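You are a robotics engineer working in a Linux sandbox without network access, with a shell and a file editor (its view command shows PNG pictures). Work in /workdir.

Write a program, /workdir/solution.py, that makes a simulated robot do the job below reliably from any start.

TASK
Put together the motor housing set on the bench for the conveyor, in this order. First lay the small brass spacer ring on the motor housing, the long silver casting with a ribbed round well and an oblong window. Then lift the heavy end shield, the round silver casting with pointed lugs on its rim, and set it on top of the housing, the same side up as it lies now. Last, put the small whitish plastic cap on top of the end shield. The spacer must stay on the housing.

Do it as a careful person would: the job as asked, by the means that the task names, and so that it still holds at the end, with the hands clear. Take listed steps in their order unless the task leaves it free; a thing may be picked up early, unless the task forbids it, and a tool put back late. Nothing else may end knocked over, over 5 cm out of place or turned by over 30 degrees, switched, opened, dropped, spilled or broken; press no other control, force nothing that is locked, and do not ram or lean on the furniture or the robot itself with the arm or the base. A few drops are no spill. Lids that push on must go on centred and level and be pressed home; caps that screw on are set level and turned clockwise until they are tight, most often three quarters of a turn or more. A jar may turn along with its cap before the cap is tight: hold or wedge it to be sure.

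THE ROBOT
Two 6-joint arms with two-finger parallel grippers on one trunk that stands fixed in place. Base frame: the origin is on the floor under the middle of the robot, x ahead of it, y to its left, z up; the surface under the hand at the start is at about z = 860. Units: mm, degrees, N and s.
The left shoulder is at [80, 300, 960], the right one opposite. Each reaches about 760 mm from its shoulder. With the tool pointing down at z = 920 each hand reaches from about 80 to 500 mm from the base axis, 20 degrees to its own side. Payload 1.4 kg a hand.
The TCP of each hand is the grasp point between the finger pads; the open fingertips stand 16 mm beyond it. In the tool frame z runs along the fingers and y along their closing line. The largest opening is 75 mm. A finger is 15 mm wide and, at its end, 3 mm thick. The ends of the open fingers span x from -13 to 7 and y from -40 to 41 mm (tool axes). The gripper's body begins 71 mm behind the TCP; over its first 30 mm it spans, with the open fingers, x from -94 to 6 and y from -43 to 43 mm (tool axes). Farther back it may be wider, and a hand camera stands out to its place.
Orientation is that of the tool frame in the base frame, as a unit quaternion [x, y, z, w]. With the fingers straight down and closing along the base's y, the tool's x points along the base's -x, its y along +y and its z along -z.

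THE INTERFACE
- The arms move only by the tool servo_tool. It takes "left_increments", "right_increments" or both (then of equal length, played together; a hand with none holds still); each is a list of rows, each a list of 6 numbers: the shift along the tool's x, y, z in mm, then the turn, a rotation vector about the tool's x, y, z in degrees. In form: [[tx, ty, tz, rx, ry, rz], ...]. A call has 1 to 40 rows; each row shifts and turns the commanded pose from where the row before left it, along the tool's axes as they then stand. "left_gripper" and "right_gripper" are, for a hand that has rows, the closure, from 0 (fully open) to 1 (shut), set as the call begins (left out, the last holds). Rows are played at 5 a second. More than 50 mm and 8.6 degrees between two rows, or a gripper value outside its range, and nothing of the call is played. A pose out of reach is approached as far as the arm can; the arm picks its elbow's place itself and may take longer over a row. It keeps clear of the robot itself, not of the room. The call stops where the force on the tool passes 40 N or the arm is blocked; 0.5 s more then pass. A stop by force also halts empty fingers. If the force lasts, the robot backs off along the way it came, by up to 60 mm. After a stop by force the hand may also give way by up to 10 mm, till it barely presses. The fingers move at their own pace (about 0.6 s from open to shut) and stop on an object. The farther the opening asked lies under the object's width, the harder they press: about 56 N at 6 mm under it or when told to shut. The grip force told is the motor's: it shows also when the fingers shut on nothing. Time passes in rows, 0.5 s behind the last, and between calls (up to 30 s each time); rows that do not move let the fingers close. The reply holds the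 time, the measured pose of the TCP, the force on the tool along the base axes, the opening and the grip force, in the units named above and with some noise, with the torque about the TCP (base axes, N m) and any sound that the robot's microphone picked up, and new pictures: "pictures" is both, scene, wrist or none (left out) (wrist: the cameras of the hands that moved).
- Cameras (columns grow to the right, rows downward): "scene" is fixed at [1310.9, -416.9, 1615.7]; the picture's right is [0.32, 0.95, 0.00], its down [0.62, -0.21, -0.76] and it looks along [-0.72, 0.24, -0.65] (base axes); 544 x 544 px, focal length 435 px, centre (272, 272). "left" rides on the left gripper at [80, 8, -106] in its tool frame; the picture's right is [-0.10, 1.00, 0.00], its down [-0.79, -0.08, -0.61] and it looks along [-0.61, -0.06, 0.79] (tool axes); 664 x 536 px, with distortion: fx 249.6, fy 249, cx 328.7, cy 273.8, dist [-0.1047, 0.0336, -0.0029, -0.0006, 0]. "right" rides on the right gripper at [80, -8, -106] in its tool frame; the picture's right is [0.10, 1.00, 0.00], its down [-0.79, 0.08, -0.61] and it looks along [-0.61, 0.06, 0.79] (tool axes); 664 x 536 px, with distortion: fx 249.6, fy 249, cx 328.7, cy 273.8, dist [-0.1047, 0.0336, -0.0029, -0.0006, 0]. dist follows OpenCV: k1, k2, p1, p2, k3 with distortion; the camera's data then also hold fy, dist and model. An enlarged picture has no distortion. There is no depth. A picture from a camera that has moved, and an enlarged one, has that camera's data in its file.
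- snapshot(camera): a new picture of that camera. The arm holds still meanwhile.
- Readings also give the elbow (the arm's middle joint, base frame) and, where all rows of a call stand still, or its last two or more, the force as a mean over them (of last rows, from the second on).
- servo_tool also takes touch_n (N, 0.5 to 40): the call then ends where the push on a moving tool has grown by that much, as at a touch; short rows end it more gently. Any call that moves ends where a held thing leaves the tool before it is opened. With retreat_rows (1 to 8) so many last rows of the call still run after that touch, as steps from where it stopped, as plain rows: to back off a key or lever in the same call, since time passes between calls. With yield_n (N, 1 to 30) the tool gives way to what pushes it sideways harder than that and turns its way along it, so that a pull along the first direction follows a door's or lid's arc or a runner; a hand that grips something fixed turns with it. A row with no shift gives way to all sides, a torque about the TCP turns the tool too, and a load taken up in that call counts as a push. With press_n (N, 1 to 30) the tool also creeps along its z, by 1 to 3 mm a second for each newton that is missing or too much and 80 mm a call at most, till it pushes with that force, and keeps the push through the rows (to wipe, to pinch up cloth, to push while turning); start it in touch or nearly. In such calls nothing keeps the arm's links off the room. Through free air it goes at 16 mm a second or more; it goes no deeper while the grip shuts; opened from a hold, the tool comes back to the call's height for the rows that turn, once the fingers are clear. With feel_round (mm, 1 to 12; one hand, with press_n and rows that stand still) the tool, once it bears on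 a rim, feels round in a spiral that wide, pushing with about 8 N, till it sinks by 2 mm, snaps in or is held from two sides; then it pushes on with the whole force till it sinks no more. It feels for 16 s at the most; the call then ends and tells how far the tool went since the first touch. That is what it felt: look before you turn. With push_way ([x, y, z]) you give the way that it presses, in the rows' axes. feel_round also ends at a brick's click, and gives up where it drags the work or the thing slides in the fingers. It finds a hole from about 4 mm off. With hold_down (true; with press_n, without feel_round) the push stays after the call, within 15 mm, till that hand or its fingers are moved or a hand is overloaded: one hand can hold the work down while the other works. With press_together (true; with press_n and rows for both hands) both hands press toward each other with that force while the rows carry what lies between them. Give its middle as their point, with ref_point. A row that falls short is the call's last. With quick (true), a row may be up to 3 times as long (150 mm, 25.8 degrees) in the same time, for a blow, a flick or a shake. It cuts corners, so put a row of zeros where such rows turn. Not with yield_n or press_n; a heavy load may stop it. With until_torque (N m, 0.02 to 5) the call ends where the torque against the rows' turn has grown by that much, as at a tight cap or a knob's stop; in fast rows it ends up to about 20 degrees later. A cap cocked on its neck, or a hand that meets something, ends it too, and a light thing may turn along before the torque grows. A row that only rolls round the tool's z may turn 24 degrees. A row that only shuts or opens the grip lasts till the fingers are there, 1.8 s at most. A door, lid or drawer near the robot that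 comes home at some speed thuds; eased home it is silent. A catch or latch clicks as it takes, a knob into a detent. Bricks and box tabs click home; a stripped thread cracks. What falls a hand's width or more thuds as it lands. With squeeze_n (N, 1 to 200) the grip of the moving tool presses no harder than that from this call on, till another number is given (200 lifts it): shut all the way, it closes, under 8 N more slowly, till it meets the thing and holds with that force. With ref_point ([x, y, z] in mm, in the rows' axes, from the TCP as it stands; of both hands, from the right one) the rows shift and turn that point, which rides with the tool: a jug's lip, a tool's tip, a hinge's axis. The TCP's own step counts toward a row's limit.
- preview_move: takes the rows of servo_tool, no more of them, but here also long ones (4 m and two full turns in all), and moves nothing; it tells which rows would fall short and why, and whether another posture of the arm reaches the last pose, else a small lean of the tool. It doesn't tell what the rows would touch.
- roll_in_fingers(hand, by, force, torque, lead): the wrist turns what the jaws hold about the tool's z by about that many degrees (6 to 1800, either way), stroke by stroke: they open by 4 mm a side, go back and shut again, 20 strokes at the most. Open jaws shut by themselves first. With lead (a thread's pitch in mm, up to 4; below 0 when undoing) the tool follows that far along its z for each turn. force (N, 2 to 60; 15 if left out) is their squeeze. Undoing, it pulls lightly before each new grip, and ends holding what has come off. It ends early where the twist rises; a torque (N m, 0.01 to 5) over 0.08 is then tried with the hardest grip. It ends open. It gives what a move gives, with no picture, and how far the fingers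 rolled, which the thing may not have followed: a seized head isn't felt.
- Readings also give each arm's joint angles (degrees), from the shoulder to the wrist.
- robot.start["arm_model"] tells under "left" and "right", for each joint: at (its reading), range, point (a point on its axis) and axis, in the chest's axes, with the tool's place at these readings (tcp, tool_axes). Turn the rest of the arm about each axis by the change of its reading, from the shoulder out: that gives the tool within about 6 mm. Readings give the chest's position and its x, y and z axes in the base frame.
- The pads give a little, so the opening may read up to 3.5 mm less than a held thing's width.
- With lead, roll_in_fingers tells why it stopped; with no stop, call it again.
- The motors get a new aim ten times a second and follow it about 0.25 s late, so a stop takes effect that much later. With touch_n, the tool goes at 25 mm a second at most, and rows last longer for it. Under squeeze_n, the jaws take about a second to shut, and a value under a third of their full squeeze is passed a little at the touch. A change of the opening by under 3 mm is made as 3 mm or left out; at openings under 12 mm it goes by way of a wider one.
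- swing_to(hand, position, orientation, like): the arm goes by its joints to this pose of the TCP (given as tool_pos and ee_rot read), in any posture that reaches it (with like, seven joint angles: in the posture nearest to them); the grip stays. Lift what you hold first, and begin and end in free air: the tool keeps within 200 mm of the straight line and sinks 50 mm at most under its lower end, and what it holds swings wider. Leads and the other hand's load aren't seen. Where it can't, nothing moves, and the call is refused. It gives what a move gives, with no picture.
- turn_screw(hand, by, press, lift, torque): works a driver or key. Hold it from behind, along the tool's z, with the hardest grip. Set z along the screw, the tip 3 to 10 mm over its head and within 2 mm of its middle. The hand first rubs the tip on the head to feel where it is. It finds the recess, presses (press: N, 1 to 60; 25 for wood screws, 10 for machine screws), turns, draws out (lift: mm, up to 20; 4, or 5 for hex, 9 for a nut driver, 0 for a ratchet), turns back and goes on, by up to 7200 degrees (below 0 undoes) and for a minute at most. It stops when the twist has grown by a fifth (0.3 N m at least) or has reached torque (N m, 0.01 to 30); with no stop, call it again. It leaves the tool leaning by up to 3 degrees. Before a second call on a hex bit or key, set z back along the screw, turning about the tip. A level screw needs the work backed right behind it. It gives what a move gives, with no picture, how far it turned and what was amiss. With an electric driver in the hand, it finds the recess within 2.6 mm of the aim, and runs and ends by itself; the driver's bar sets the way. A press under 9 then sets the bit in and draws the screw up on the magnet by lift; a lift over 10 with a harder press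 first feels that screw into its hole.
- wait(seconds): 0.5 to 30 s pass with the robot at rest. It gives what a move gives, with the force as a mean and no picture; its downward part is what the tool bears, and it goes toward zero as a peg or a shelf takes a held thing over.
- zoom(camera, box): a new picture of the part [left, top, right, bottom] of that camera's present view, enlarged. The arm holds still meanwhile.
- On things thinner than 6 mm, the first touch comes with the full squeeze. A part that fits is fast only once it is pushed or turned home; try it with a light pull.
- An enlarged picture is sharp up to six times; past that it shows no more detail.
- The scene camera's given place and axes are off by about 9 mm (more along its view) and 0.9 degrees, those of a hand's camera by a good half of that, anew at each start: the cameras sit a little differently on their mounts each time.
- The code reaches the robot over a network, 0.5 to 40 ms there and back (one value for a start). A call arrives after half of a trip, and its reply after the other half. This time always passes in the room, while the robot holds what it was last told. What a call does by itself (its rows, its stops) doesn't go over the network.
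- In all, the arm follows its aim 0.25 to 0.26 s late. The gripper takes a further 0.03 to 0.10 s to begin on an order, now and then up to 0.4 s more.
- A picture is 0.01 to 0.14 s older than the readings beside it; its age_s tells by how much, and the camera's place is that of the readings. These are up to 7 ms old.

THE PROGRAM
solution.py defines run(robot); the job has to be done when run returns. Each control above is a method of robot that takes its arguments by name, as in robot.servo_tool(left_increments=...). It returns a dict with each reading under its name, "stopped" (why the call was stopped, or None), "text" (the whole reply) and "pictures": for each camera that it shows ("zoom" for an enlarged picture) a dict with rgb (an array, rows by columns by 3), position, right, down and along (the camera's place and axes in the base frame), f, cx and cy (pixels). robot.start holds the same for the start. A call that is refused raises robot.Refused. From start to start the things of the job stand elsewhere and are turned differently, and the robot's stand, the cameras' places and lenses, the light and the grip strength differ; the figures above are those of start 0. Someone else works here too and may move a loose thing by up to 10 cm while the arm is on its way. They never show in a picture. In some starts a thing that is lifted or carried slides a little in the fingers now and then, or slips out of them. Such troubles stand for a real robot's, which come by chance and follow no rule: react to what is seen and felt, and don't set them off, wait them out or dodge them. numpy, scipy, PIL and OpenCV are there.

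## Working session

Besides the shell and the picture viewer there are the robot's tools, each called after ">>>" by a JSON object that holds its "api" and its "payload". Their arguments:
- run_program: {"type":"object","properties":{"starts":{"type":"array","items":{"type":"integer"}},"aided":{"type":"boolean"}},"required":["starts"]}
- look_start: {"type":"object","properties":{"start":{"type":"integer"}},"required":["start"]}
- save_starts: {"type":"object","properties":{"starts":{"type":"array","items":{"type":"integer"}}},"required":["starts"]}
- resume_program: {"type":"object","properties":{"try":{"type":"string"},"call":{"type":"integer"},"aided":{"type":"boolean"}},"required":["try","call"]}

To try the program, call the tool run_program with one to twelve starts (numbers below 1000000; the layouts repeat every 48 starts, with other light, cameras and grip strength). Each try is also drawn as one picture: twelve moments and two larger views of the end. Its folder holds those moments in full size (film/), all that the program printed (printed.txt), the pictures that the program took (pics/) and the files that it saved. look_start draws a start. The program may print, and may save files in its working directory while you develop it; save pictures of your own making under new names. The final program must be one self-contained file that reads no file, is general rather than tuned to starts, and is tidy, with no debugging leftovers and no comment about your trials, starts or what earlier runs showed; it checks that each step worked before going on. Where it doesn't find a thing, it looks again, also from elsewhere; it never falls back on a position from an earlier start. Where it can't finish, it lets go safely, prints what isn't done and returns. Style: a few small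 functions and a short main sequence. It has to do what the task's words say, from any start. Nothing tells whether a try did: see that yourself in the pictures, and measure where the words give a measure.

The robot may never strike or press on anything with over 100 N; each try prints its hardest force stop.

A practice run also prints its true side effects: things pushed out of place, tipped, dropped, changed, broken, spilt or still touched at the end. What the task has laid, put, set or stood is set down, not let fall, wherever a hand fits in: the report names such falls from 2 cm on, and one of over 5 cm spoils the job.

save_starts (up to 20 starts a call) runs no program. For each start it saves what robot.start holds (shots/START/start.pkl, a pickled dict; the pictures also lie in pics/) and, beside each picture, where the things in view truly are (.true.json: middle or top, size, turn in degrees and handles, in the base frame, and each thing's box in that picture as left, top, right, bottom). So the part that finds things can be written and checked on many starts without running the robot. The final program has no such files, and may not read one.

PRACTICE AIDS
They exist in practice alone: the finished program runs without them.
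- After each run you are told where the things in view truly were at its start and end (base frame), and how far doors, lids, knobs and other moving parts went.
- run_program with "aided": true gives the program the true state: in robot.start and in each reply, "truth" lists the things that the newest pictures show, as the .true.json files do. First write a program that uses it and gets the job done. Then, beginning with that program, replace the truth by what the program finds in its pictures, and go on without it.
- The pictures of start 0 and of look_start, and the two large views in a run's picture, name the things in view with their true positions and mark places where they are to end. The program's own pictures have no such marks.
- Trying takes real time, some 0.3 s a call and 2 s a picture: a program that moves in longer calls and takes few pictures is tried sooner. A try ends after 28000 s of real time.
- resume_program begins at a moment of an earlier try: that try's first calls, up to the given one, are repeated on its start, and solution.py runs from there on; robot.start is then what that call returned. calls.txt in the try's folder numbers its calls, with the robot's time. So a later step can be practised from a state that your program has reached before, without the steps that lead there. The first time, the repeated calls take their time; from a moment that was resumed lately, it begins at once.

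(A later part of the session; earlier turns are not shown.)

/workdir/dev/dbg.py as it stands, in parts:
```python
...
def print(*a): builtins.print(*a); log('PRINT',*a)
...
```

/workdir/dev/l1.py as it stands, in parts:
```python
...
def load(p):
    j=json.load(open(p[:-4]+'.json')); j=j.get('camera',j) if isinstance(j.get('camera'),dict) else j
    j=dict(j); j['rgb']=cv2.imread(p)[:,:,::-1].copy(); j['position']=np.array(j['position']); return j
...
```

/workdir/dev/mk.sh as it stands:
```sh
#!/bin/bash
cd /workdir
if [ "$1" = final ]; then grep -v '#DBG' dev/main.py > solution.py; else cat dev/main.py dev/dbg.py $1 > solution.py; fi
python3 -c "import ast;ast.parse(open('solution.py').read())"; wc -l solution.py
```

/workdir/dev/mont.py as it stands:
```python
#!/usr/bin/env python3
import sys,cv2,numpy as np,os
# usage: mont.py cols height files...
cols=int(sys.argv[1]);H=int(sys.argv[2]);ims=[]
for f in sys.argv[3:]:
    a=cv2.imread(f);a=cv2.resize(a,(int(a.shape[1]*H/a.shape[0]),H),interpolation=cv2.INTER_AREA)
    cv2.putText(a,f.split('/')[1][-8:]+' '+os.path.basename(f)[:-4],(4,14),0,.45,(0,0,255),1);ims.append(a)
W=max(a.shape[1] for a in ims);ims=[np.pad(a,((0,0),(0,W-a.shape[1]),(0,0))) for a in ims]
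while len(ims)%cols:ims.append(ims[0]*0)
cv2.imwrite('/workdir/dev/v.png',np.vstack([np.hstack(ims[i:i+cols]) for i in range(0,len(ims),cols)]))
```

>>> {"api": "run_program", "payload": {"starts": [72,73,74,75,76,77,78,79,80,81,82,83]}}

```text
start 72: the program ran to its end; ended at 374 s after 199 calls; force stops 0; side effects: none; picture: runs/043_start72/film.png
truly, at the start (base frame, mm): twelve millimetre brass spacer middle [371.0, 431.0, 866.0], turned -95.0 degrees; motor housing middle [723.0, 121.0, 899.0], turned -176.0 degrees; end shield middle [491.0, -221.0, 884.0], turned -97.0 degrees; blanking cap middle [602.0, 497.0, 870.0], turned 125.0 degrees; steel pinion middle [640.0, -500.0, 871.0], turned -90.0 degrees; ball bearing middle [778.0, 382.0, 872.0], turned -70.0 degrees; ball bearing middle [778.0, 477.0, 872.0], turned -90.0 degrees; upper bench drawer middle [489.0, -703.0, 713.0], slid to 0.0 (shut 0.0, open 380.0); bearing tray middle [820.0, 429.0, 877.0], turned -90.0 degrees
truly, at the end (base frame, mm): motor housing middle [723.0, 121.0, 899.0], turned -176.0 degrees; end shield middle [683.0, 111.0, 962.0], turned -136.0 degrees; blanking cap middle [682.0, 115.0, 996.0], turned 102.0 degrees
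truly, parts that move: upper bench drawer slides from 0 (shut) to 380 (open) mm: 0 at the start, 0 to 0 on the way, 0 at the end; kitchen scale tare button slides from 0 (shut) to 2 (open) mm: -0 at the start, -0 to -0 on the way, -0 at the end; line switch turns from -45 (shut) to 45 (open) degrees: 0 at the start, 0 to 0 on the way, 0 at the end; index button slides from 0 (shut) to 4 (open) mm: -0 at the start, -0 to -0 on the way, -0 at the end; press button slides from 0 (shut) to 4 (open) mm: -0 at the start, -0 to -0 on the way, -0 at the end; gauge plunger slides from 0 (shut) to 35 (open) mm: -0 at the start, -0 to -0 on the way, -0 at the end; end zone switch turns from -45 (shut) to 45 (open) degrees: 0 at the start, 0 to 0 on the way, 0 at the end; emergency stop slides from 0 (shut) to 8 (open) mm: 0 at the start, 0 to 0 on the way, 0 at the end
Trying again: the cap is not where it was.
Done.

start 73: the program ran to its end; ended at 255 s after 172 calls; force stops 0; side effects: none; picture: runs/043_start73/film.png
truly, at the start (base frame, mm): twelve millimetre brass spacer middle [558.0, 94.0, 866.0], turned 118.0 degrees; motor housing middle [583.0, -109.0, 899.0], turned -176.0 degrees; end shield middle [578.0, -499.0, 884.0], turned -112.0 degrees; blanking cap middle [570.0, 170.0, 870.0], turned 167.0 degrees; kitchen scale middle [690.0, 500.0, 869.0], turned -90.0 degrees; ball bearing middle [778.0, 217.0, 872.0], turned -90.0 degrees; ball bearing middle [778.0, 122.0, 872.0], turned -70.0 degrees; bearing tray middle [820.0, 169.0, 877.0], turned -90.0 degrees
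truly, at the end (base frame, mm): twelve millimetre brass spacer middle [530.0, -104.0, 923.0], turned 98.0 degrees; motor housing middle [583.0, -109.0, 899.0], turned -176.0 degrees; end shield middle [543.0, -119.0, 962.0], turned -111.0 degrees; blanking cap middle [536.0, -119.0, 996.0], turned 138.0 degrees
truly, parts that move: gauge plunger slides from 0 (shut) to 35 (open) mm: -0 at the start, -0 to -0 on the way, -0 at the end; emergency stop slides from 0 (shut) to 8 (open) mm: 0 at the start, 0 to 0 on the way, 0 at the end; press button slides from 0 (shut) to 4 (open) mm: -0 at the start, -0 to -0 on the way, -0 at the end; heater start button slides from 0 (shut) to 4 (open) mm: -0 at the start, -0 to -0 on the way, -0 at the end
Done.

start 74: the program ran to its end; ended at 295 s after 191 calls; force stops 0; side effects: none; picture: runs/043_start74/film.png
truly, at the start (base frame, mm): twelve millimetre brass spacer middle [525.0, 302.0, 866.0], turned -136.0 degrees; motor housing middle [522.0, -58.0, 899.0], turned -5.0 degrees; end shield middle [616.0, -400.0, 884.0], turned -96.0 degrees; blanking cap middle [716.0, 194.0, 870.0], turned -41.0 degrees
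truly, at the end (base frame, mm): motor housing middle [522.0, -58.0, 899.0], turned -5.0 degrees; end shield middle [568.0, -66.0, 962.0], turned -98.0 degrees; blanking cap middle [564.0, -64.0, 996.0], turned -71.0 degrees
truly, parts that move: kitchen scale tare button slides from 0 (shut) to 2 (open) mm: -0 at the start, -0 to -0 on the way, -0 at the end; heater start button slides from 0 (shut) to 4 (open) mm: -0 at the start, -0 to -0 on the way, -0 at the end; gauge plunger slides from 0 (shut) to 35 (open) mm: -0 at the start, -0 to -0 on the way, -0 at the end; mains switch turns from -45 (shut) to 45 (open) degrees: 45 at the start, 45 to 45 on the way, 45 at the end; end zone switch turns from -45 (shut) to 45 (open) degrees: 0 at the start, 0 to 0 on the way, 0 at the end
Trying again: the end shield did not follow the hand.
Done.

start 75: the program ran to its end; ended at 553 s after 371 calls; force stops 0; side effects: blanking cap tipped; picture: runs/043_start75/film.png
truly, at the start (base frame, mm): twelve millimetre brass spacer middle [556.0, 247.0, 866.0], turned -45.0 degrees; motor housing middle [696.0, -66.0, 899.0], turned -175.0 degrees; end shield middle [523.0, -444.0, 884.0], turned 9.0 degrees; blanking cap middle [652.0, 263.0, 870.0], turned 76.0 degrees; kitchen scale tare button middle [654.0, 495.0, 879.0], slid to -0.0 (shut 0.0, open 2.0); kitchen scale middle [740.0, 550.0, 869.0], turned -90.0 degrees; ball bearing middle [828.0, 283.0, 872.0], turned -90.0 degrees; ball bearing middle [828.0, 188.0, 872.0], turned -70.0 degrees
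truly, at the end (base frame, mm): motor housing middle [696.0, -66.0, 899.0], turned -175.0 degrees; end shield middle [654.0, -74.0, 962.0], turned 11.0 degrees; blanking cap middle [657.0, -78.0, 999.0], turned 61.0 degrees
truly, parts that move: kitchen scale tare button slides from 0 (shut) to 2 (open) mm: -0 at the start, -0 to -0 on the way, -0 at the end; line switch turns from -45 (shut) to 45 (open) degrees: 0 at the start, 0 to 0 on the way, 0 at the end; gauge plunger slides from 0 (shut) to 35 (open) mm: -0 at the start, -0 to -0 on the way, -0 at the end; heater start button slides from 0 (shut) to 4 (open) mm: -0 at the start, -0 to -0 on the way, -0 at the end
Trying again: the spacer did not come up with the hand.
Not done: the cap on the end shield (the cap was not found).

start 76: the program ran to its end; ended at 269 s after 166 calls; force stops 0; side effects: none; picture: runs/043_start76/film.png
truly, at the start (base frame, mm): twelve millimetre brass spacer middle [441.0, 278.0, 866.0], turned 148.0 degrees; motor housing middle [492.0, 77.0, 899.0], turned -3.0 degrees; end shield middle [521.0, -310.0, 884.0], turned 178.0 degrees; blanking cap middle [674.0, 322.0, 870.0], turned -150.0 degrees; kitchen scale middle [740.0, 550.0, 869.0], turned -90.0 degrees
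truly, at the end (base frame, mm): motor housing middle [492.0, 77.0, 899.0], turned -3.0 degrees; end shield middle [532.0, 67.0, 962.0], turned 152.0 degrees; blanking cap middle [534.0, 73.0, 996.0], turned -178.0 degrees
truly, parts that move: kitchen scale tare button slides from 0 (shut) to 2 (open) mm: -0 at the start, -0 to -0 on the way, -0 at the end; gauge plunger slides from 0 (shut) to 35 (open) mm: -0 at the start, -0 to -0 on the way, -0 at the end; heater start button slides from 0 (shut) to 4 (open) mm: -0 at the start, -0 to -0 on the way, -0 at the end
Done.

start 77: the program ran to its end; ended at 354 s after 236 calls; force stops 0; side effects: none; picture: runs/043_start77/film.png
truly, at the start (base frame, mm): twelve millimetre brass spacer middle [363.0, -14.0, 866.0], turned 39.0 degrees; motor housing middle [626.0, -137.0, 899.0], turned -1.0 degrees; end shield middle [524.0, -494.0, 884.0], turned -90.0 degrees; blanking cap middle [635.0, 111.0, 870.0], turned -61.0 degrees; kitchen scale tare button middle [604.0, 545.0, 879.0], slid to -0.0 (shut 0.0, open 2.0); ball bearing middle [778.0, 184.0, 872.0], turned -90.0 degrees; kitchen scale middle [690.0, 600.0, 869.0], turned -90.0 degrees; ball bearing middle [778.0, 89.0, 872.0], turned -70.0 degrees
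truly, at the end (base frame, mm): motor housing middle [626.0, -137.0, 899.0], turned -1.0 degrees; end shield middle [676.0, -134.0, 962.0], turned -84.0 degrees; blanking cap middle [671.0, -133.0, 996.0], turned -111.0 degrees
truly, parts that move: kitchen scale tare button slides from 0 (shut) to 2 (open) mm: -0 at the start, -0 to -0 on the way, -0 at the end; gauge plunger slides from 0 (shut) to 35 (open) mm: -0 at the start, -0 to -0 on the way, -0 at the end; index button slides from 0 (shut) to 4 (open) mm: -0 at the start, -0 to -0 on the way, -0 at the end; press button slides from 0 (shut) to 4 (open) mm: -0 at the start, -0 to -0 on the way, -0 at the end; line switch turns from -45 (shut) to 45 (open) degrees: 0 at the start, 0 to 0 on the way, 0 at the end; emergency stop slides from 0 (shut) to 8 (open) mm: 0 at the start, 0 to 0 on the way, 0 at the end; end zone switch turns from -45 (shut) to 45 (open) degrees: 0 at the start, 0 to 0 on the way, 0 at the end; mains switch turns from -45 (shut) to 45 (open) degrees: 45 at the start, 45 to 45 on the way, 45 at the end
Done.

start 78: the program ran to its end; ended at 293 s after 196 calls; force stops 0; side effects: none; picture: runs/043_start78/film.png
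truly, at the start (base frame, mm): twelve millimetre brass spacer middle [502.0, 374.0, 866.0], turned 104.0 degrees; motor housing middle [597.0, 95.0, 899.0], turned 2.0 degrees; end shield middle [445.0, -325.0, 884.0], turned -170.0 degrees; blanking cap middle [629.0, 369.0, 870.0], turned 115.0 degrees
truly, at the end (base frame, mm): motor housing middle [598.0, 96.0, 899.0], turned 2.0 degrees; end shield middle [638.0, 93.0, 962.0], turned -113.0 degrees; blanking cap middle [636.0, 97.0, 996.0], turned 86.0 degrees
truly, parts that move: kitchen scale tare button slides from 0 (shut) to 2 (open) mm: -0 at the start, -0 to -0 on the way, -0 at the end; heater start button slides from 0 (shut) to 4 (open) mm: -0 at the start, -0 to -0 on the way, -0 at the end; end zone switch turns from -45 (shut) to 45 (open) degrees: 0 at the start, 0 to 0 on the way, 0 at the end; mains switch turns from -45 (shut) to 45 (open) degrees: 45 at the start, 45 to 45 on the way, 45 at the end; line switch turns from -45 (shut) to 45 (open) degrees: 0 at the start, 0 to 0 on the way, 0 at the end; gauge plunger slides from 0 (shut) to 35 (open) mm: -0 at the start, -0 to -0 on the way, -0 at the end; index button slides from 0 (shut) to 4 (open) mm: -0 at the start, -0 to -0 on the way, -0 at the end; press button slides from 0 (shut) to 4 (open) mm: -0 at the start, -0 to -0 on the way, -0 at the end
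Trying again: the spacer is not where it was.
Done.

start 79: the program ran to its end; ended at 730 s after 502 calls; force stops 0; side effects: none; picture: runs/043_start79/film.png
truly, at the start (base frame, mm): twelve millimetre brass spacer middle [438.0, 129.0, 866.0], turned -71.0 degrees; motor housing middle [629.0, -99.0, 899.0], turned -175.0 degrees; end shield middle [566.0, -482.0, 884.0], turned 15.0 degrees; blanking cap middle [658.0, 246.0, 870.0], turned 171.0 degrees; kitchen scale middle [740.0, 550.0, 869.0], turned -90.0 degrees; ball bearing middle [828.0, 240.0, 872.0], turned -90.0 degrees
truly, at the end (base frame, mm): motor housing middle [629.0, -95.0, 899.0], turned -176.0 degrees; end shield middle [583.0, -106.0, 962.0], turned 26.0 degrees; blanking cap middle [611.0, 224.0, 870.0], turned -172.0 degrees
truly, parts that move: gauge plunger slides from 0 (shut) to 35 (open) mm: -0 at the start, -0 to -0 on the way, -0 at the end; heater start button slides from 0 (shut) to 4 (open) mm: -0 at the start, -0 to -0 on the way, -0 at the end; kitchen scale tare button slides from 0 (shut) to 2 (open) mm: -0 at the start, -0 to -0 on the way, -0 at the end
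Trying again: the cap is not where it was.
Trying again: the arm did not get to its place.
Trying again: the arm did not get to its place.
Trying again: the arm did not get to its place.
Trying again: the arm did not get to its place.
Trying again: the part did not stay in the hand.
Trying again: the arm did not get to its place.
Trying again: the arm did not get to its place.
Trying again: the arm did not get to its place.
Trying again: the arm did not get to its place.
Not done: the cap on the end shield (the cap would not stay on the end shield).

start 80: the program ran to its end; ended at 279 s after 185 calls; force stops 0; side effects: none; picture: runs/043_start80/film.png
truly, at the start (base frame, mm): twelve millimetre brass spacer middle [496.0, 169.0, 866.0], turned -63.0 degrees; motor housing middle [439.0, -70.0, 899.0], turned 0.0 degrees; end shield middle [488.0, -476.0, 884.0], turned -108.0 degrees; blanking cap middle [571.0, 225.0, 870.0], turned 55.0 degrees; ball bearing middle [710.0, 278.0, 872.0], turned -90.0 degrees; ball bearing middle [710.0, 183.0, 872.0], turned -70.0 degrees; kitchen scale middle [690.0, 500.0, 869.0], turned -90.0 degrees; bearing tray middle [752.0, 230.0, 877.0], turned -90.0 degrees; ball bearing middle [793.0, 278.0, 872.0], turned -50.0 degrees
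truly, at the end (base frame, mm): motor housing middle [439.0, -70.0, 899.0], turned 0.0 degrees; end shield middle [487.0, -77.0, 962.0], turned -111.0 degrees; blanking cap middle [481.0, -77.0, 996.0], turned 21.0 degrees
truly, parts that move: kitchen scale tare button slides from 0 (shut) to 2 (open) mm: -0 at the start, -0 to -0 on the way, -0 at the end; gauge plunger slides from 0 (shut) to 35 (open) mm: -0 at the start, -0 to -0 on the way, -0 at the end; heater start button slides from 0 (shut) to 4 (open) mm: -0 at the start, -0 to -0 on the way, -0 at the end
Trying again: the end shield did not follow the hand.
Done.

start 81: the program ran to its end; ended at 340 s after 204 calls; force stops 0; side effects: none; picture: runs/043_start81/film.png
truly, at the start (base frame, mm): twelve millimetre brass spacer middle [460.0, 251.0, 866.0], turned -37.0 degrees; motor housing middle [581.0, 6.0, 899.0], turned 14.0 degrees; end shield middle [667.0, -371.0, 884.0], turned -88.0 degrees; blanking cap middle [748.0, 233.0, 870.0], turned 2.0 degrees
truly, at the end (base frame, mm): motor housing middle [581.0, 6.0, 899.0], turned 14.0 degrees; end shield middle [629.0, 15.0, 962.0], turned -90.0 degrees; blanking cap middle [624.0, 18.0, 996.0], turned -18.0 degrees
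truly, parts that move: kitchen scale tare button slides from 0 (shut) to 2 (open) mm: -0 at the start, -0 to -0 on the way, -0 at the end; gauge plunger slides from 0 (shut) to 35 (open) mm: -0 at the start, -0 to -0 on the way, -0 at the end; end zone switch turns from -45 (shut) to 45 (open) degrees: 0 at the start, 0 to 0 on the way, 0 at the end; mains switch turns from -45 (shut) to 45 (open) degrees: 45 at the start, 45 to 45 on the way, 45 at the end; line switch turns from -45 (shut) to 45 (open) degrees: 0 at the start, 0 to 0 on the way, 0 at the end; heater start button slides from 0 (shut) to 4 (open) mm: -0 at the start, -0 to -0 on the way, -0 at the end
Trying again: the spacer is not where it was.
Trying again: the cap cannot be brought to its place.
Done.

start 82: the program ran to its end; ended at 255 s after 167 calls; force stops 0; side effects: none; picture: runs/043_start82/film.png
truly, at the start (base frame, mm): twelve millimetre brass spacer middle [456.0, 251.0, 866.0], turned 67.0 degrees; motor housing middle [551.0, -20.0, 899.0], turned 0.0 degrees; end shield middle [519.0, -376.0, 884.0], turned -100.0 degrees; blanking cap middle [607.0, 259.0, 870.0], turned -137.0 degrees; kitchen scale tare button middle [604.0, 495.0, 879.0], slid to -0.0 (shut 0.0, open 2.0); kitchen scale middle [690.0, 550.0, 869.0], turned -90.0 degrees; ball bearing middle [822.0, 328.0, 872.0], turned -90.0 degrees; ball bearing middle [822.0, 233.0, 872.0], turned -70.0 degrees
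truly, at the end (base frame, mm): motor housing middle [551.0, -20.0, 899.0], turned 0.0 degrees; end shield middle [595.0, -29.0, 962.0], turned -110.0 degrees; blanking cap middle [589.0, -26.0, 996.0], turned -172.0 degrees
truly, parts that move: kitchen scale tare button slides from 0 (shut) to 2 (open) mm: -0 at the start, -0 to -0 on the way, -0 at the end; heater start button slides from 0 (shut) to 4 (open) mm: -0 at the start, -0 to -0 on the way, -0 at the end; gauge plunger slides from 0 (shut) to 35 (open) mm: -0 at the start, -0 to -0 on the way, -0 at the end
Trying again: the end shield did not follow the hand.
Done.

start 83: the program ran to its end; ended at 334 s after 231 calls; force stops 0; side effects: none; picture: runs/043_start83/film.png
truly, at the start (base frame, mm): twelve millimetre brass spacer middle [412.0, 12.0, 866.0], turned -59.0 degrees; motor housing middle [586.0, -186.0, 899.0], turned -3.0 degrees; end shield middle [574.0, -545.0, 884.0], turned -90.0 degrees; blanking cap middle [680.0, 80.0, 870.0], turned 176.0 degrees; kitchen scale middle [740.0, 550.0, 869.0], turned -90.0 degrees
truly, at the end (base frame, mm): motor housing middle [586.0, -186.0, 899.0], turned -3.0 degrees; end shield middle [631.0, -195.0, 962.0], turned -116.0 degrees; blanking cap middle [630.0, -192.0, 996.0], turned 124.0 degrees
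truly, parts that move: gauge plunger slides from 0 (shut) to 35 (open) mm: -0 at the start, -0 to -0 on the way, -0 at the end; end zone switch turns from -45 (shut) to 45 (open) degrees: 0 at the start, 0 to 0 on the way, 0 at the end; mains switch turns from -45 (shut) to 45 (open) degrees: 45 at the start, 45 to 45 on the way, 45 at the end; line switch turns from -45 (shut) to 45 (open) degrees: 0 at the start, 0 to 0 on the way, 0 at the end
Done.
```

```bash
cd /workdir; cp solution.py dev/final_043.py; ls runs/043_start75; head -5 runs/043_start75/calls.txt | cut -c1-300; grep -n -iE "stop|reach|short|left the" runs/043_start75/calls.txt runs/043_start79/calls.txt | cut -c1-260 | head -30; ls runs/043_start75/pics/*.png | sed 's/.*\///;s/.png//' | tr '\n' ' '
```

```text
calls.txt
film
film.png
pics
printed.txt
solution.py
1 2.3 s servo_tool
2 4.0 s servo_tool
3 6.1 s servo_tool
4 8.2 s servo_tool
5 8.2 s zoom
000_left 000_right 000_scene 006_zoom 010_zoom 012_right 015_zoom 016_zoom 017_zoom 018_zoom 019_zoom 020_zoom 022_zoom 023_zoom 024_zoom 025_zoom 026_zoom 030_left 037_zoom 039_left 041_zoom 045_left 047_zoom 065_zoom 066_zoom 070_left 077_left 079_zoom 083_left 085_zoom 104_zoom 105_zoom 111_right 113_zoom 117_right 119_zoom 132_right 137_right 147_zoom 148_zoom 150_zoom 151_zoom 155_right 159_right 170_zoom 175_right 178_right 204_zoom 211_right 216_right 231_zoom 232_zoom 233_zoom 236_left 243_left 246_zoom 249_left 251_zoom 268_zoom 269_zoom 270_zoom 271_zoom 272_zoom 274_zoom 275_zoom 276_zoom 277_zoom 278_zoom 279_zoom 280_zoom 281_zoom 284_right 286_zoom 295_right 297_zoom 300_right 302_zoom 314_right 319_right 328_zoom 329_zoom 330_zoom 331_zoom 332_zoom 333_zoom 334_zoom 335_zoom 336_zoom 337_zoom 338_zoom 339_zoom 340_zoom 343_right 345_zoom 349_right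 351_zoom 356_left 358_zoom 362_left 364_zoom 368_left 370_zoom 375_left 377_zoom 381_left 383_zoom 387_left 389_zoom 394_right 396_zoom 400_right 402_zoom 406_right 408_zoom 412_right 415_zoom 
```

View /workdir/runs/043_start75/film.png

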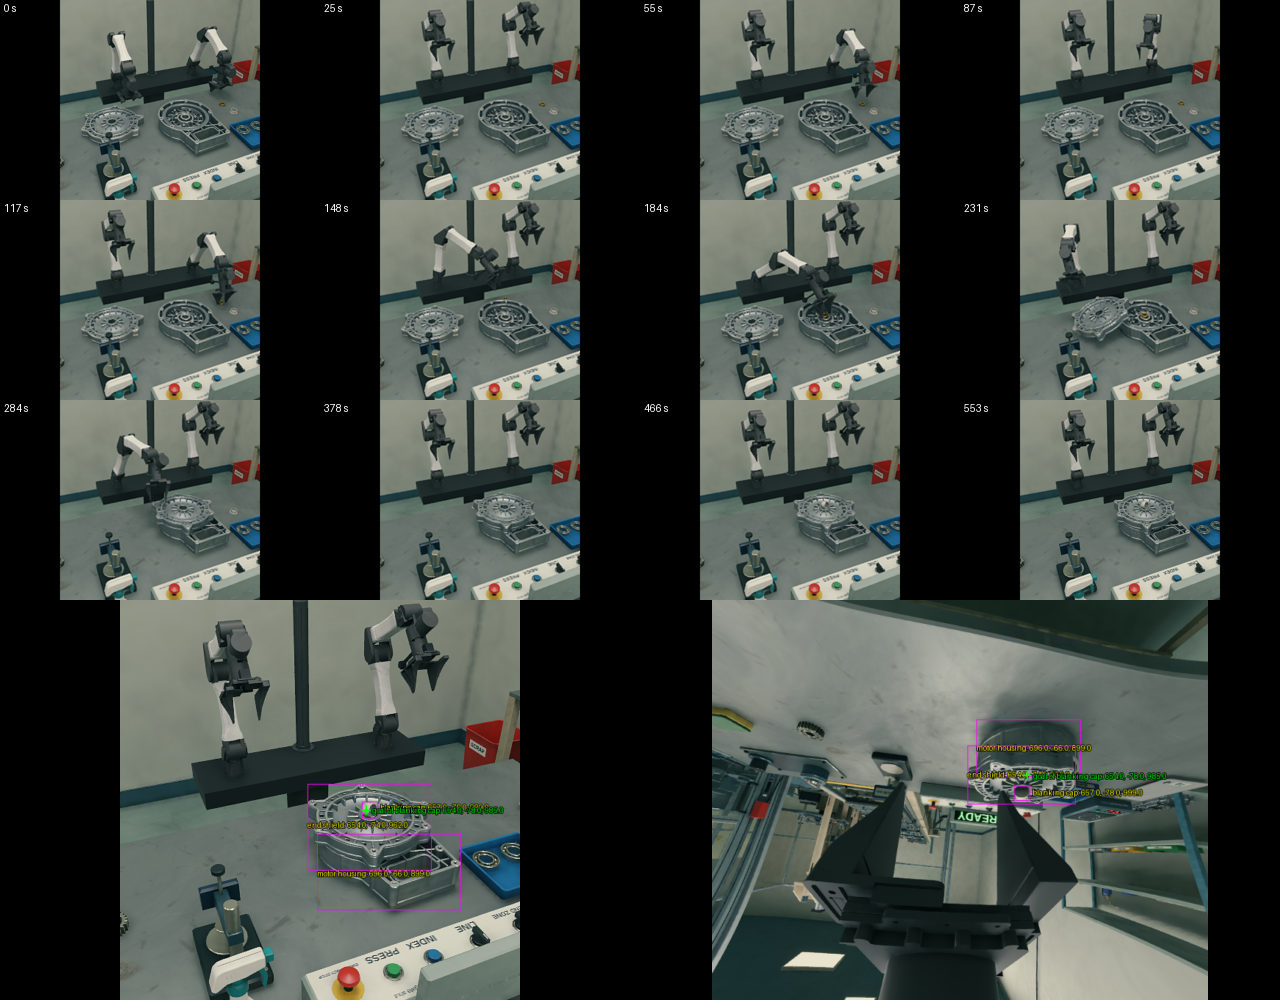

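```bash
cd /workdir/runs/043_start75/pics; python3 /workdir/dev/mont.py 3 420 297_zoom.png 302_zoom.png 314_right.png 319_right.png 329_zoom.png 345_zoom.png
```

```text
Traceback (most recent call last):
  File "/workdir/dev/mont.py", line 7, in <module>
    cv2.putText(a,f.split('/')[1][-8:]+' '+os.path.basename(f)[:-4],(4,14),0,.45,(0,0,255),1);ims.append(a)
                  ~~~~~~~~~~~~^^^
IndexError: list index out of range
```

View /workdir/dev/v.png

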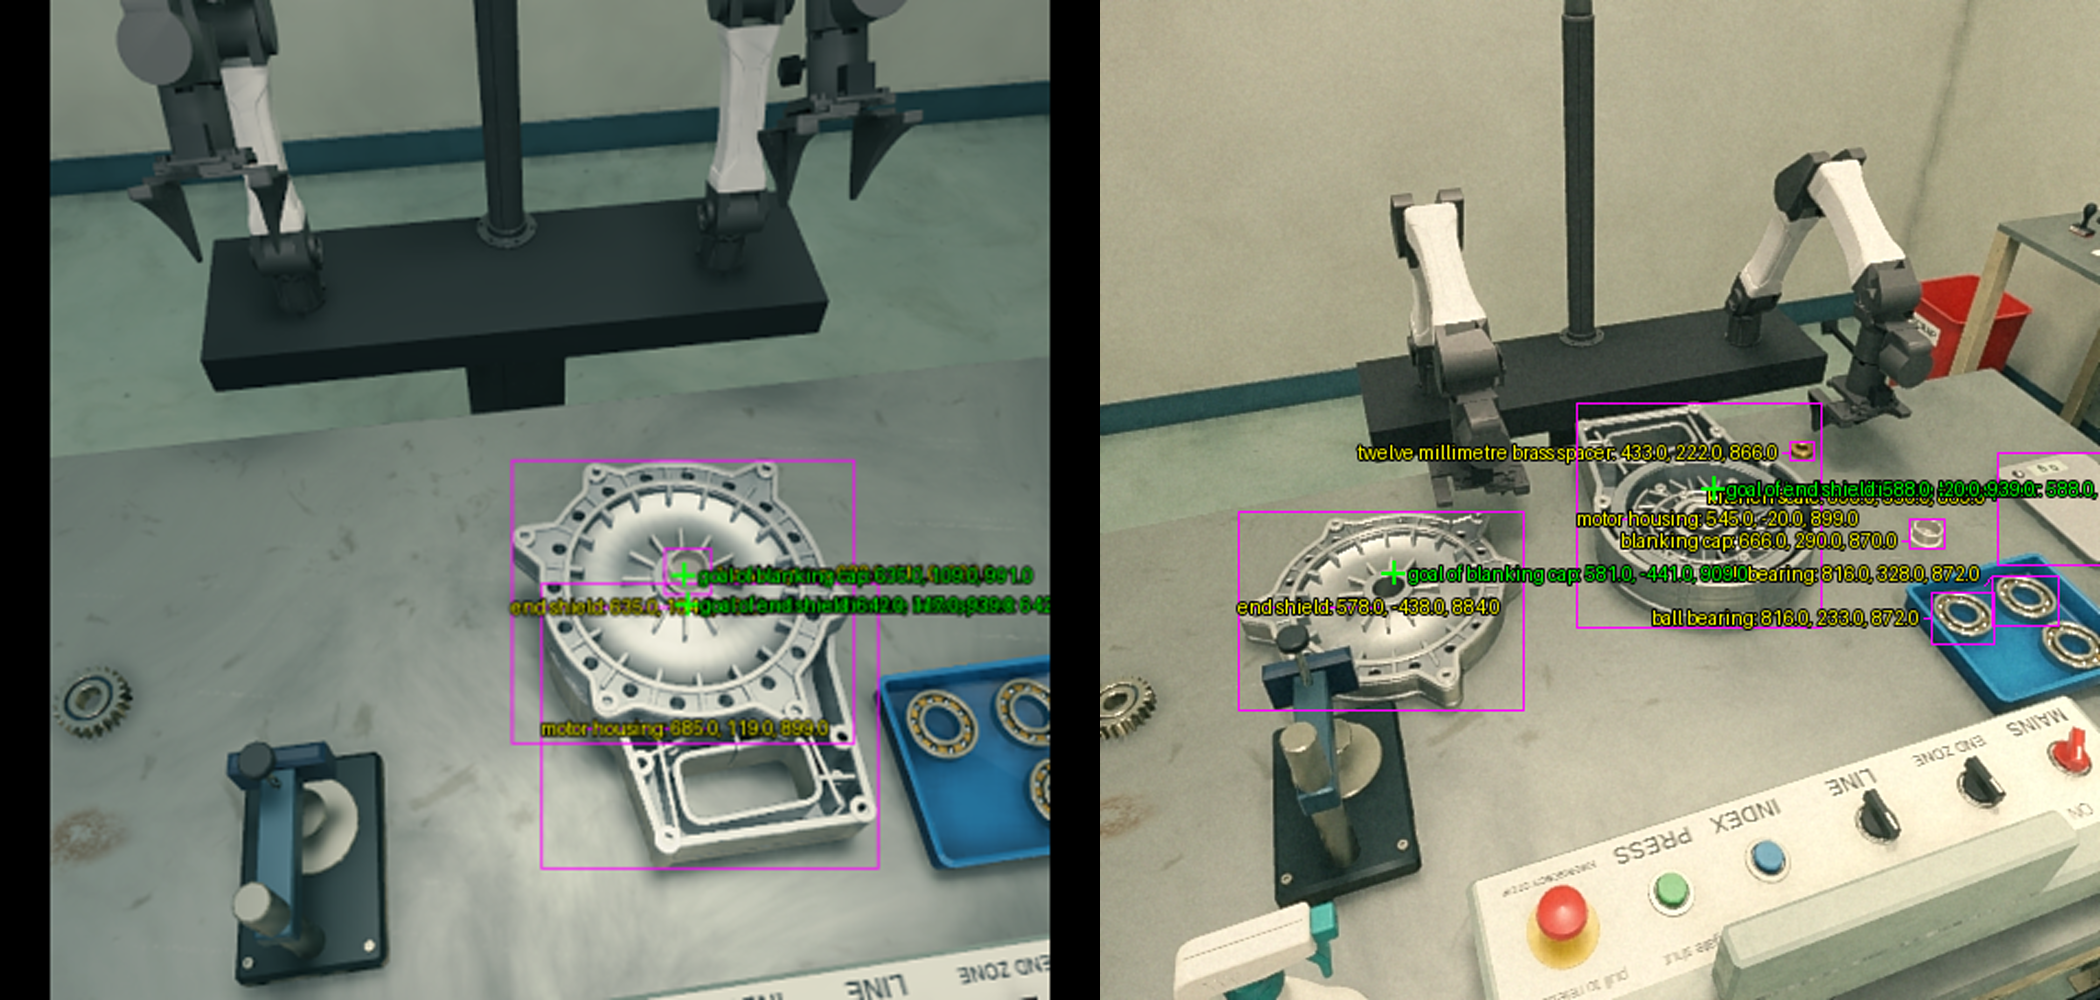

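```bash
cd /workdir; P=runs/043_start75/pics; python3 dev/mont.py 3 400 $P/297_zoom.png $P/302_zoom.png $P/314_right.png $P/319_right.png $P/329_zoom.png $P/345_zoom.png; sed -n '290,330p' runs/043_start75/calls.txt | tr '\n' ';' | sed 's/servo_tool/sv/g'
```

```text
290 444.1 s zoom;291 445.0 s zoom;292 445.9 s zoom;293 446.7 s zoom;294 447.6 s zoom;295 448.5 s zoom;296 449.4 s zoom;297 450.2 s zoom;298 451.1 s zoom;299 452.0 s zoom;300 455.2 s sv;301 456.2 s wait;302 456.2 s snapshot;303 457.3 s wait;304 457.3 s zoom;305 460.3 s sv;306 461.8 s sv;307 462.8 s wait;308 462.8 s snapshot;309 463.9 s wait;310 463.9 s zoom;311 465.9 s sv;312 467.0 s sv;313 468.0 s wait;314 468.0 s snapshot;315 469.1 s wait;316 469.1 s zoom;317 471.1 s sv;318 475.3 s sv;319 476.3 s wait;320 476.3 s snapshot;321 477.3 s wait;322 477.3 s zoom;323 482.4 s sv;324 486.3 s sv;325 487.3 s wait;326 487.3 s snapshot;327 488.3 s wait;328 488.4 s zoom;329 493.2 s sv;330 495.5 s sv;
```

View /workdir/dev/v.png

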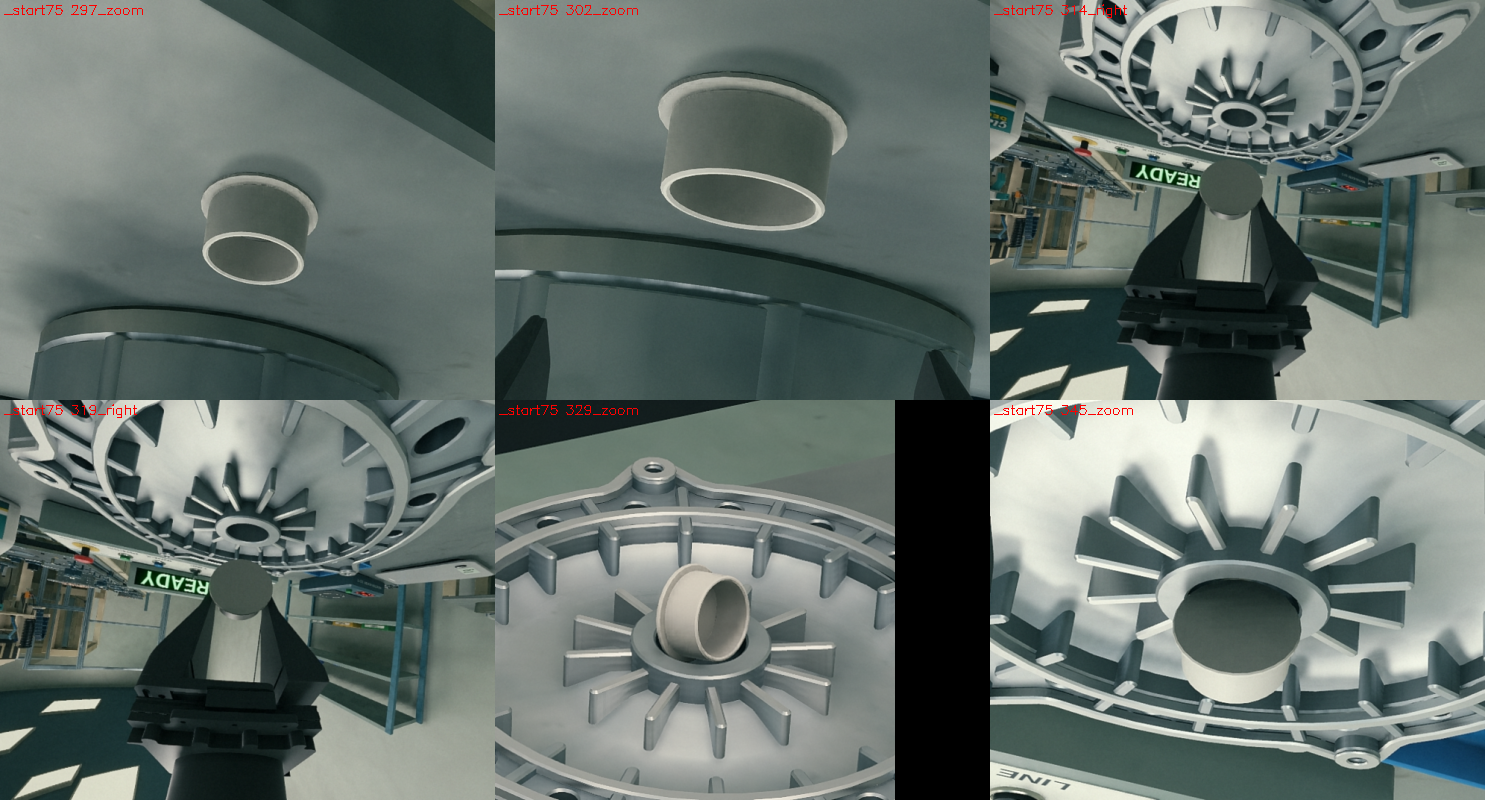

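```bash
cd /workdir; P=runs/043_start75/pics; cat $P/295_right.json; echo; awk '{printf "%s:%s:%s ", $1,$2,substr($4,1,2)}' runs/043_start75/calls.txt | cut -d' ' -f235-290; python3 - <<'E'
import json
for n in ('284_right','295_right','300_right','314_right','319_right'):
    print(n,json.load(open(f'/workdir/runs/043_start75/pics/{n}.json'))['position'])
E
```

```text
{"position": [245.9, -214.0, 976.5], "right": [-0.393, 0.9161, -0.0797], "down": [-0.0267, 0.0753, 0.9968], "along": [0.9191, 0.3939, -0.0052], "f": 249.6, "cx": 328.7, "cy": 273.8, "fy": 249.0, "dist": [-0.1047, 0.0336, -0.0029, -0.0006, 0], "model": "radial", "age_s": 0.049}
235:377.6:zo 236:378.6:zo 237:379.5:zo 238:380.4:zo 239:381.2:zo 240:382.1:zo 241:383.0:zo 242:383.9:zo 243:384.9:zo 244:387.4:se 245:388.4:wa 246:388.4:sn 247:389.5:wa 248:389.5:zo 249:391.6:se 250:395.9:se 251:397.2:se 252:397.9:se 253:398.6:se 254:399.3:se 255:400.3:wa 256:400.4:sn 257:401.4:wa 258:401.4:zo 259:402.8:se 260:403.8:wa 261:403.8:sn 262:404.9:wa 263:404.9:zo 264:406.1:se 265:408.4:se 266:410.3:se 267:414.2:se 268:415.7:se 269:417.3:se 270:419.6:se 271:420.4:se 272:421.1:se 273:422.1:wa 274:422.1:sn 275:424.3:se 276:425.0:se 277:425.7:se 278:426.7:wa 279:426.7:sn 280:428.5:se 281:430.0:se 282:432.5:se 283:434.8:se 284:436.8:se 285:439.1:se 286:442.2:se 287:442.2:zo 288:443.1:zo 289:443.6:zo 290:444.1:zo
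284_right [164.1, -268.4, 1163.0]
295_right [245.9, -214.0, 976.5]
300_right [263.4, -206.7, 941.3]
314_right [473.0, -153.7, 1101.3]
319_right [498.9, -140.1, 1068.8]
```

```bash
cd /workdir; cat > solution.py <<'E'
def run(robot):
    r = robot.wait(seconds=0.5)
    print({k: r[k] for k in ("time", "right_tool_pos", "right_ee_rot", "right_grip_width", "right_grip_force", "right_contact_force")})
    print(robot.start["text"][:200])
    for shot in (robot.snapshot(camera="right"), robot.zoom(camera="right", box=[210, 170, 450, 364]), robot.snapshot(camera="scene")):
        print([(t["name"], t["centre"], t["yaw"], t["tilt"]) for t in shot.get("truth", []) if t["name"].endswith(("cap", "shield"))])
E
```

```text
(no output)
```

>>> {"api": "resume_program", "payload": {"try": "043_start75", "call": 267, "aided": true}}

```text
start 75: the program ran to its end; ended at 415 s after 4 calls; force stops 0; side effects: blanking cap is still touched; picture: runs/044_start75/film.png
truly, at the start (base frame, mm): twelve millimetre brass spacer middle [556.0, 247.0, 866.0], turned -45.0 degrees; motor housing middle [696.0, -66.0, 899.0], turned -175.0 degrees; end shield middle [523.0, -444.0, 884.0], turned 9.0 degrees; blanking cap middle [652.0, 263.0, 870.0], turned 76.0 degrees; kitchen scale tare button middle [654.0, 495.0, 879.0], slid to -0.0 (shut 0.0, open 2.0); kitchen scale middle [740.0, 550.0, 869.0], turned -90.0 degrees; ball bearing middle [828.0, 283.0, 872.0], turned -90.0 degrees; ball bearing middle [828.0, 188.0, 872.0], turned -70.0 degrees
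truly, at the end (base frame, mm): twelve millimetre brass spacer middle [645.0, -71.0, 923.0], turned -83.0 degrees; motor housing middle [696.0, -66.0, 899.0], turned -175.0 degrees; end shield middle [650.0, -75.0, 962.0], turned 11.0 degrees; blanking cap middle [417.0, -151.0, 870.0], turned 28.0 degrees
truly, parts that move: kitchen scale tare button slides from 0 (shut) to 2 (open) mm: -0 at the start, -0 to -0 on the way, -0 at the end; heater start button slides from 0 (shut) to 4 (open) mm: -0 at the start, -0 to -0 on the way, -0 at the end; line switch turns from -45 (shut) to 45 (open) degrees: 0 at the start, 0 to 0 on the way, 0 at the end; gauge plunger slides from 0 (shut) to 35 (open) mm: -0 at the start, -0 to -0 on the way, -0 at the end
{'time': 415.2, 'right_tool_pos': [409.4, -149.0, 889.9], 'right_ee_rot': [-0.156, 0.887, 0.079, 0.428], 'right_grip_width': 37.4, 'right_grip_force': 15.5, 'right_contact_force': [-1.6, -0.2, 1.4]}
time: 414.2
left_tool_pos: [294.2, 300.6, 1172.0]
left_ee_rot: [0.0, 0.937, 0.001, 0.35]
left_contact_force: [0.3, -0.8, -0.6]
left_mean force: [0.42, -0.35, -0.3]
left_ft_torque: [-0.03, -0.03, 0.0]

[('end shield', [650.0, -75.0, 962.0], 11.0, 0), ('blanking cap', [417.0, -151.0, 870.0], 28.0, 0)]
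[('end shield', [650.0, -75.0, 962.0], 11.0, 0), ('blanking cap', [417.0, -151.0, 870.0], 28.0, 0)]
[('end shield', [650.0, -75.0, 962.0], 11.0, 0), ('blanking cap', [417.0, -151.0, 870.0], 28.0, 0)]
```

>>> {"api": "resume_program", "payload": {"try": "043_start75", "call": 269, "aided": true}}

```text
start 75: the program ran to its end; ended at 419 s after 4 calls; force stops 0; side effects: blanking cap was dropped, not set down; blanking cap was let fall 5 cm into its place; picture: runs/045_start75/film.png
truly, at the start (base frame, mm): twelve millimetre brass spacer middle [556.0, 247.0, 866.0], turned -45.0 degrees; motor housing middle [696.0, -66.0, 899.0], turned -175.0 degrees; end shield middle [523.0, -444.0, 884.0], turned 9.0 degrees; blanking cap middle [652.0, 263.0, 870.0], turned 76.0 degrees; kitchen scale tare button middle [654.0, 495.0, 879.0], slid to -0.0 (shut 0.0, open 2.0); kitchen scale middle [740.0, 550.0, 869.0], turned -90.0 degrees; ball bearing middle [828.0, 283.0, 872.0], turned -90.0 degrees; ball bearing middle [828.0, 188.0, 872.0], turned -70.0 degrees
truly, at the end (base frame, mm): motor housing middle [696.0, -66.0, 899.0], turned -175.0 degrees; end shield middle [650.0, -75.0, 962.0], turned 11.0 degrees; blanking cap middle [440.0, -147.0, 870.0], turned 29.0 degrees
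truly, parts that move: kitchen scale tare button slides from 0 (shut) to 2 (open) mm: -0 at the start, -0 to -0 on the way, -0 at the end
{'time': 418.7, 'right_tool_pos': [460.9, -146.8, 989.3], 'right_ee_rot': [-0.158, 0.884, 0.079, 0.434], 'right_grip_width': 0.0, 'right_grip_force': 0.1, 'right_contact_force': [0.1, 0.0, 0.3]}
time: 417.7
left_tool_pos: [294.2, 300.6, 1172.1]
left_ee_rot: [0.0, 0.937, 0.001, 0.35]
left_contact_force: [0.3, -0.8, -0.5]
left_ft_torque: [-0.02, -0.04, 0.01]
left_grip_width: 74.7
left_grip_forc
[('end shield', [650.0, -75.0, 962.0], 11.0, 0), ('blanking cap', [440.0, -147.0, 870.0], 29.0, 0)]
[('end shield', [650.0, -75.0, 962.0], 11.0, 0), ('blanking cap', [440.0, -147.0, 870.0], 29.0, 0)]
[('end shield', [650.0, -75.0, 962.0], 11.0, 0), ('blanking cap', [440.0, -147.0, 870.0], 29.0, 0)]
```

```bash
cd /workdir; cp dev/final_043.py solution.py; ls runs/044_start75/pics; python3 - <<'E'
import glob,cv2,json,numpy as np
ims=[cv2.imread(sorted(glob.glob('/workdir/runs/044_start75/pics/*zoom.png'))[-1])]
ims=[cv2.resize(ims[0],(330,266))]
# in-hand views at the first look over the shield
import re
for d in sorted(glob.glob('/workdir/runs/043_start*')):
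    fs=sorted(glob.glob(d+'/pics/*_left.png')+glob.glob(d+'/pics/*_right.png'),key=lambda f:int(f.split('/')[-1].split('_')[0]))
    if d.endswith('75'): fs=[f for f in fs if '319' in f]
    f=fs[-1]; im=cv2.imread(f)[190:323,250:415]; im=cv2.resize(im,(330,266),interpolation=cv2.INTER_CUBIC)
    j=json.load(open(f[:-3]+'json')); cv2.putText(im,d[-2:]+' t%.0f'%(52+np.degrees(np.arcsin(j['along'][2]))),(4,14),0,.5,(0,0,255),1); ims.append(im)
ims+=[ims[0]*0]*(-len(ims)%5)
cv2.imwrite('/workdir/dev/v.png',np.vstack([np.hstack(ims[i:i+5]) for i in range(0,len(ims),5)]))
E
```

```text
309_right.json
309_right.png
310_zoom.json
310_zoom.png
311_scene.json
311_scene.png
```

View /workdir/dev/v.png

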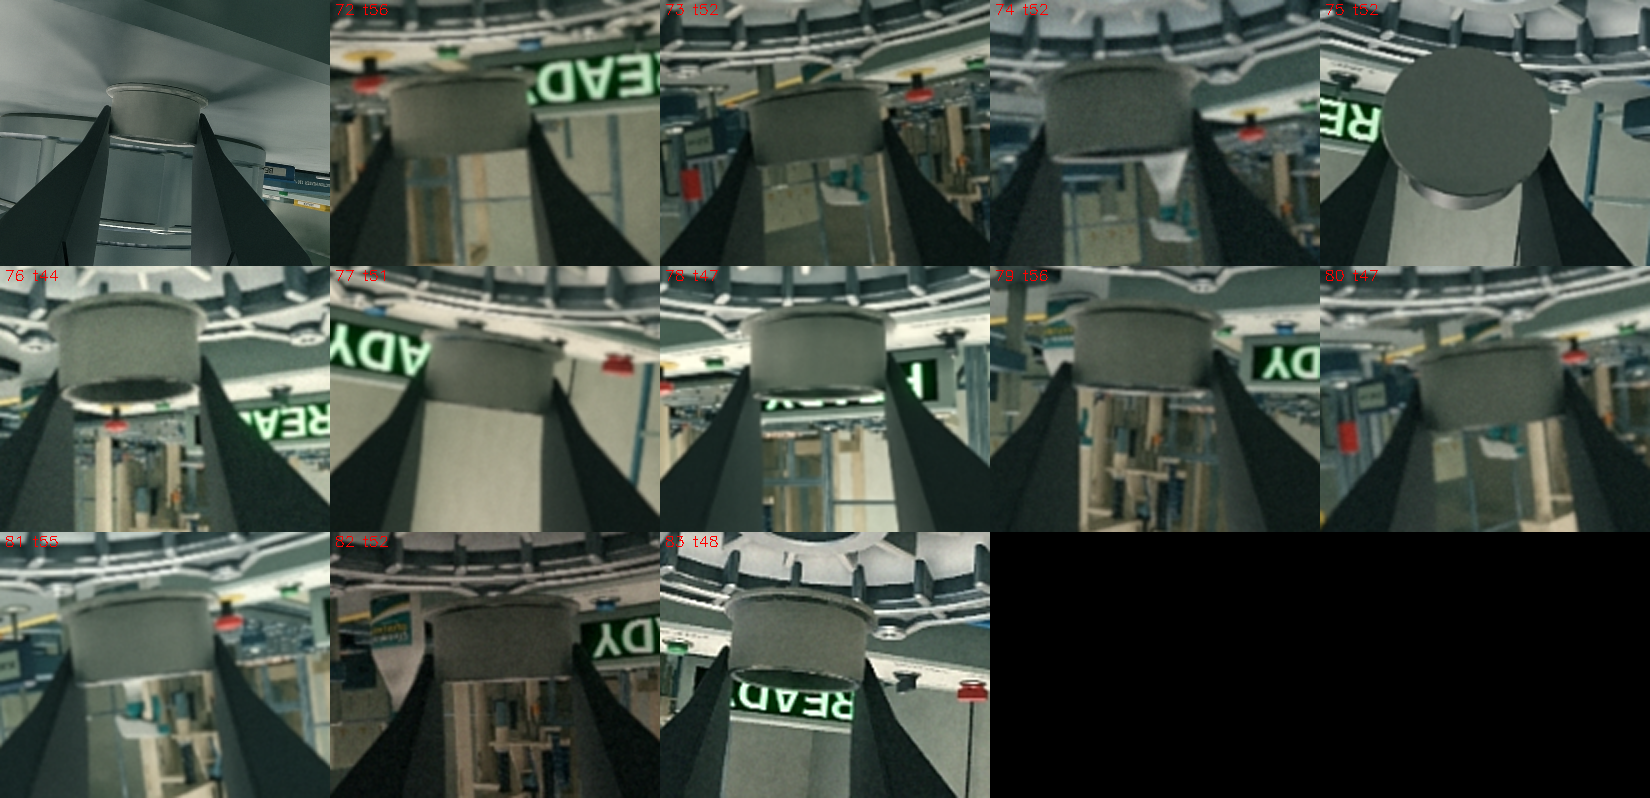

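```bash
cd /workdir; dev/mk.sh
```

```text
997 solution.py
```

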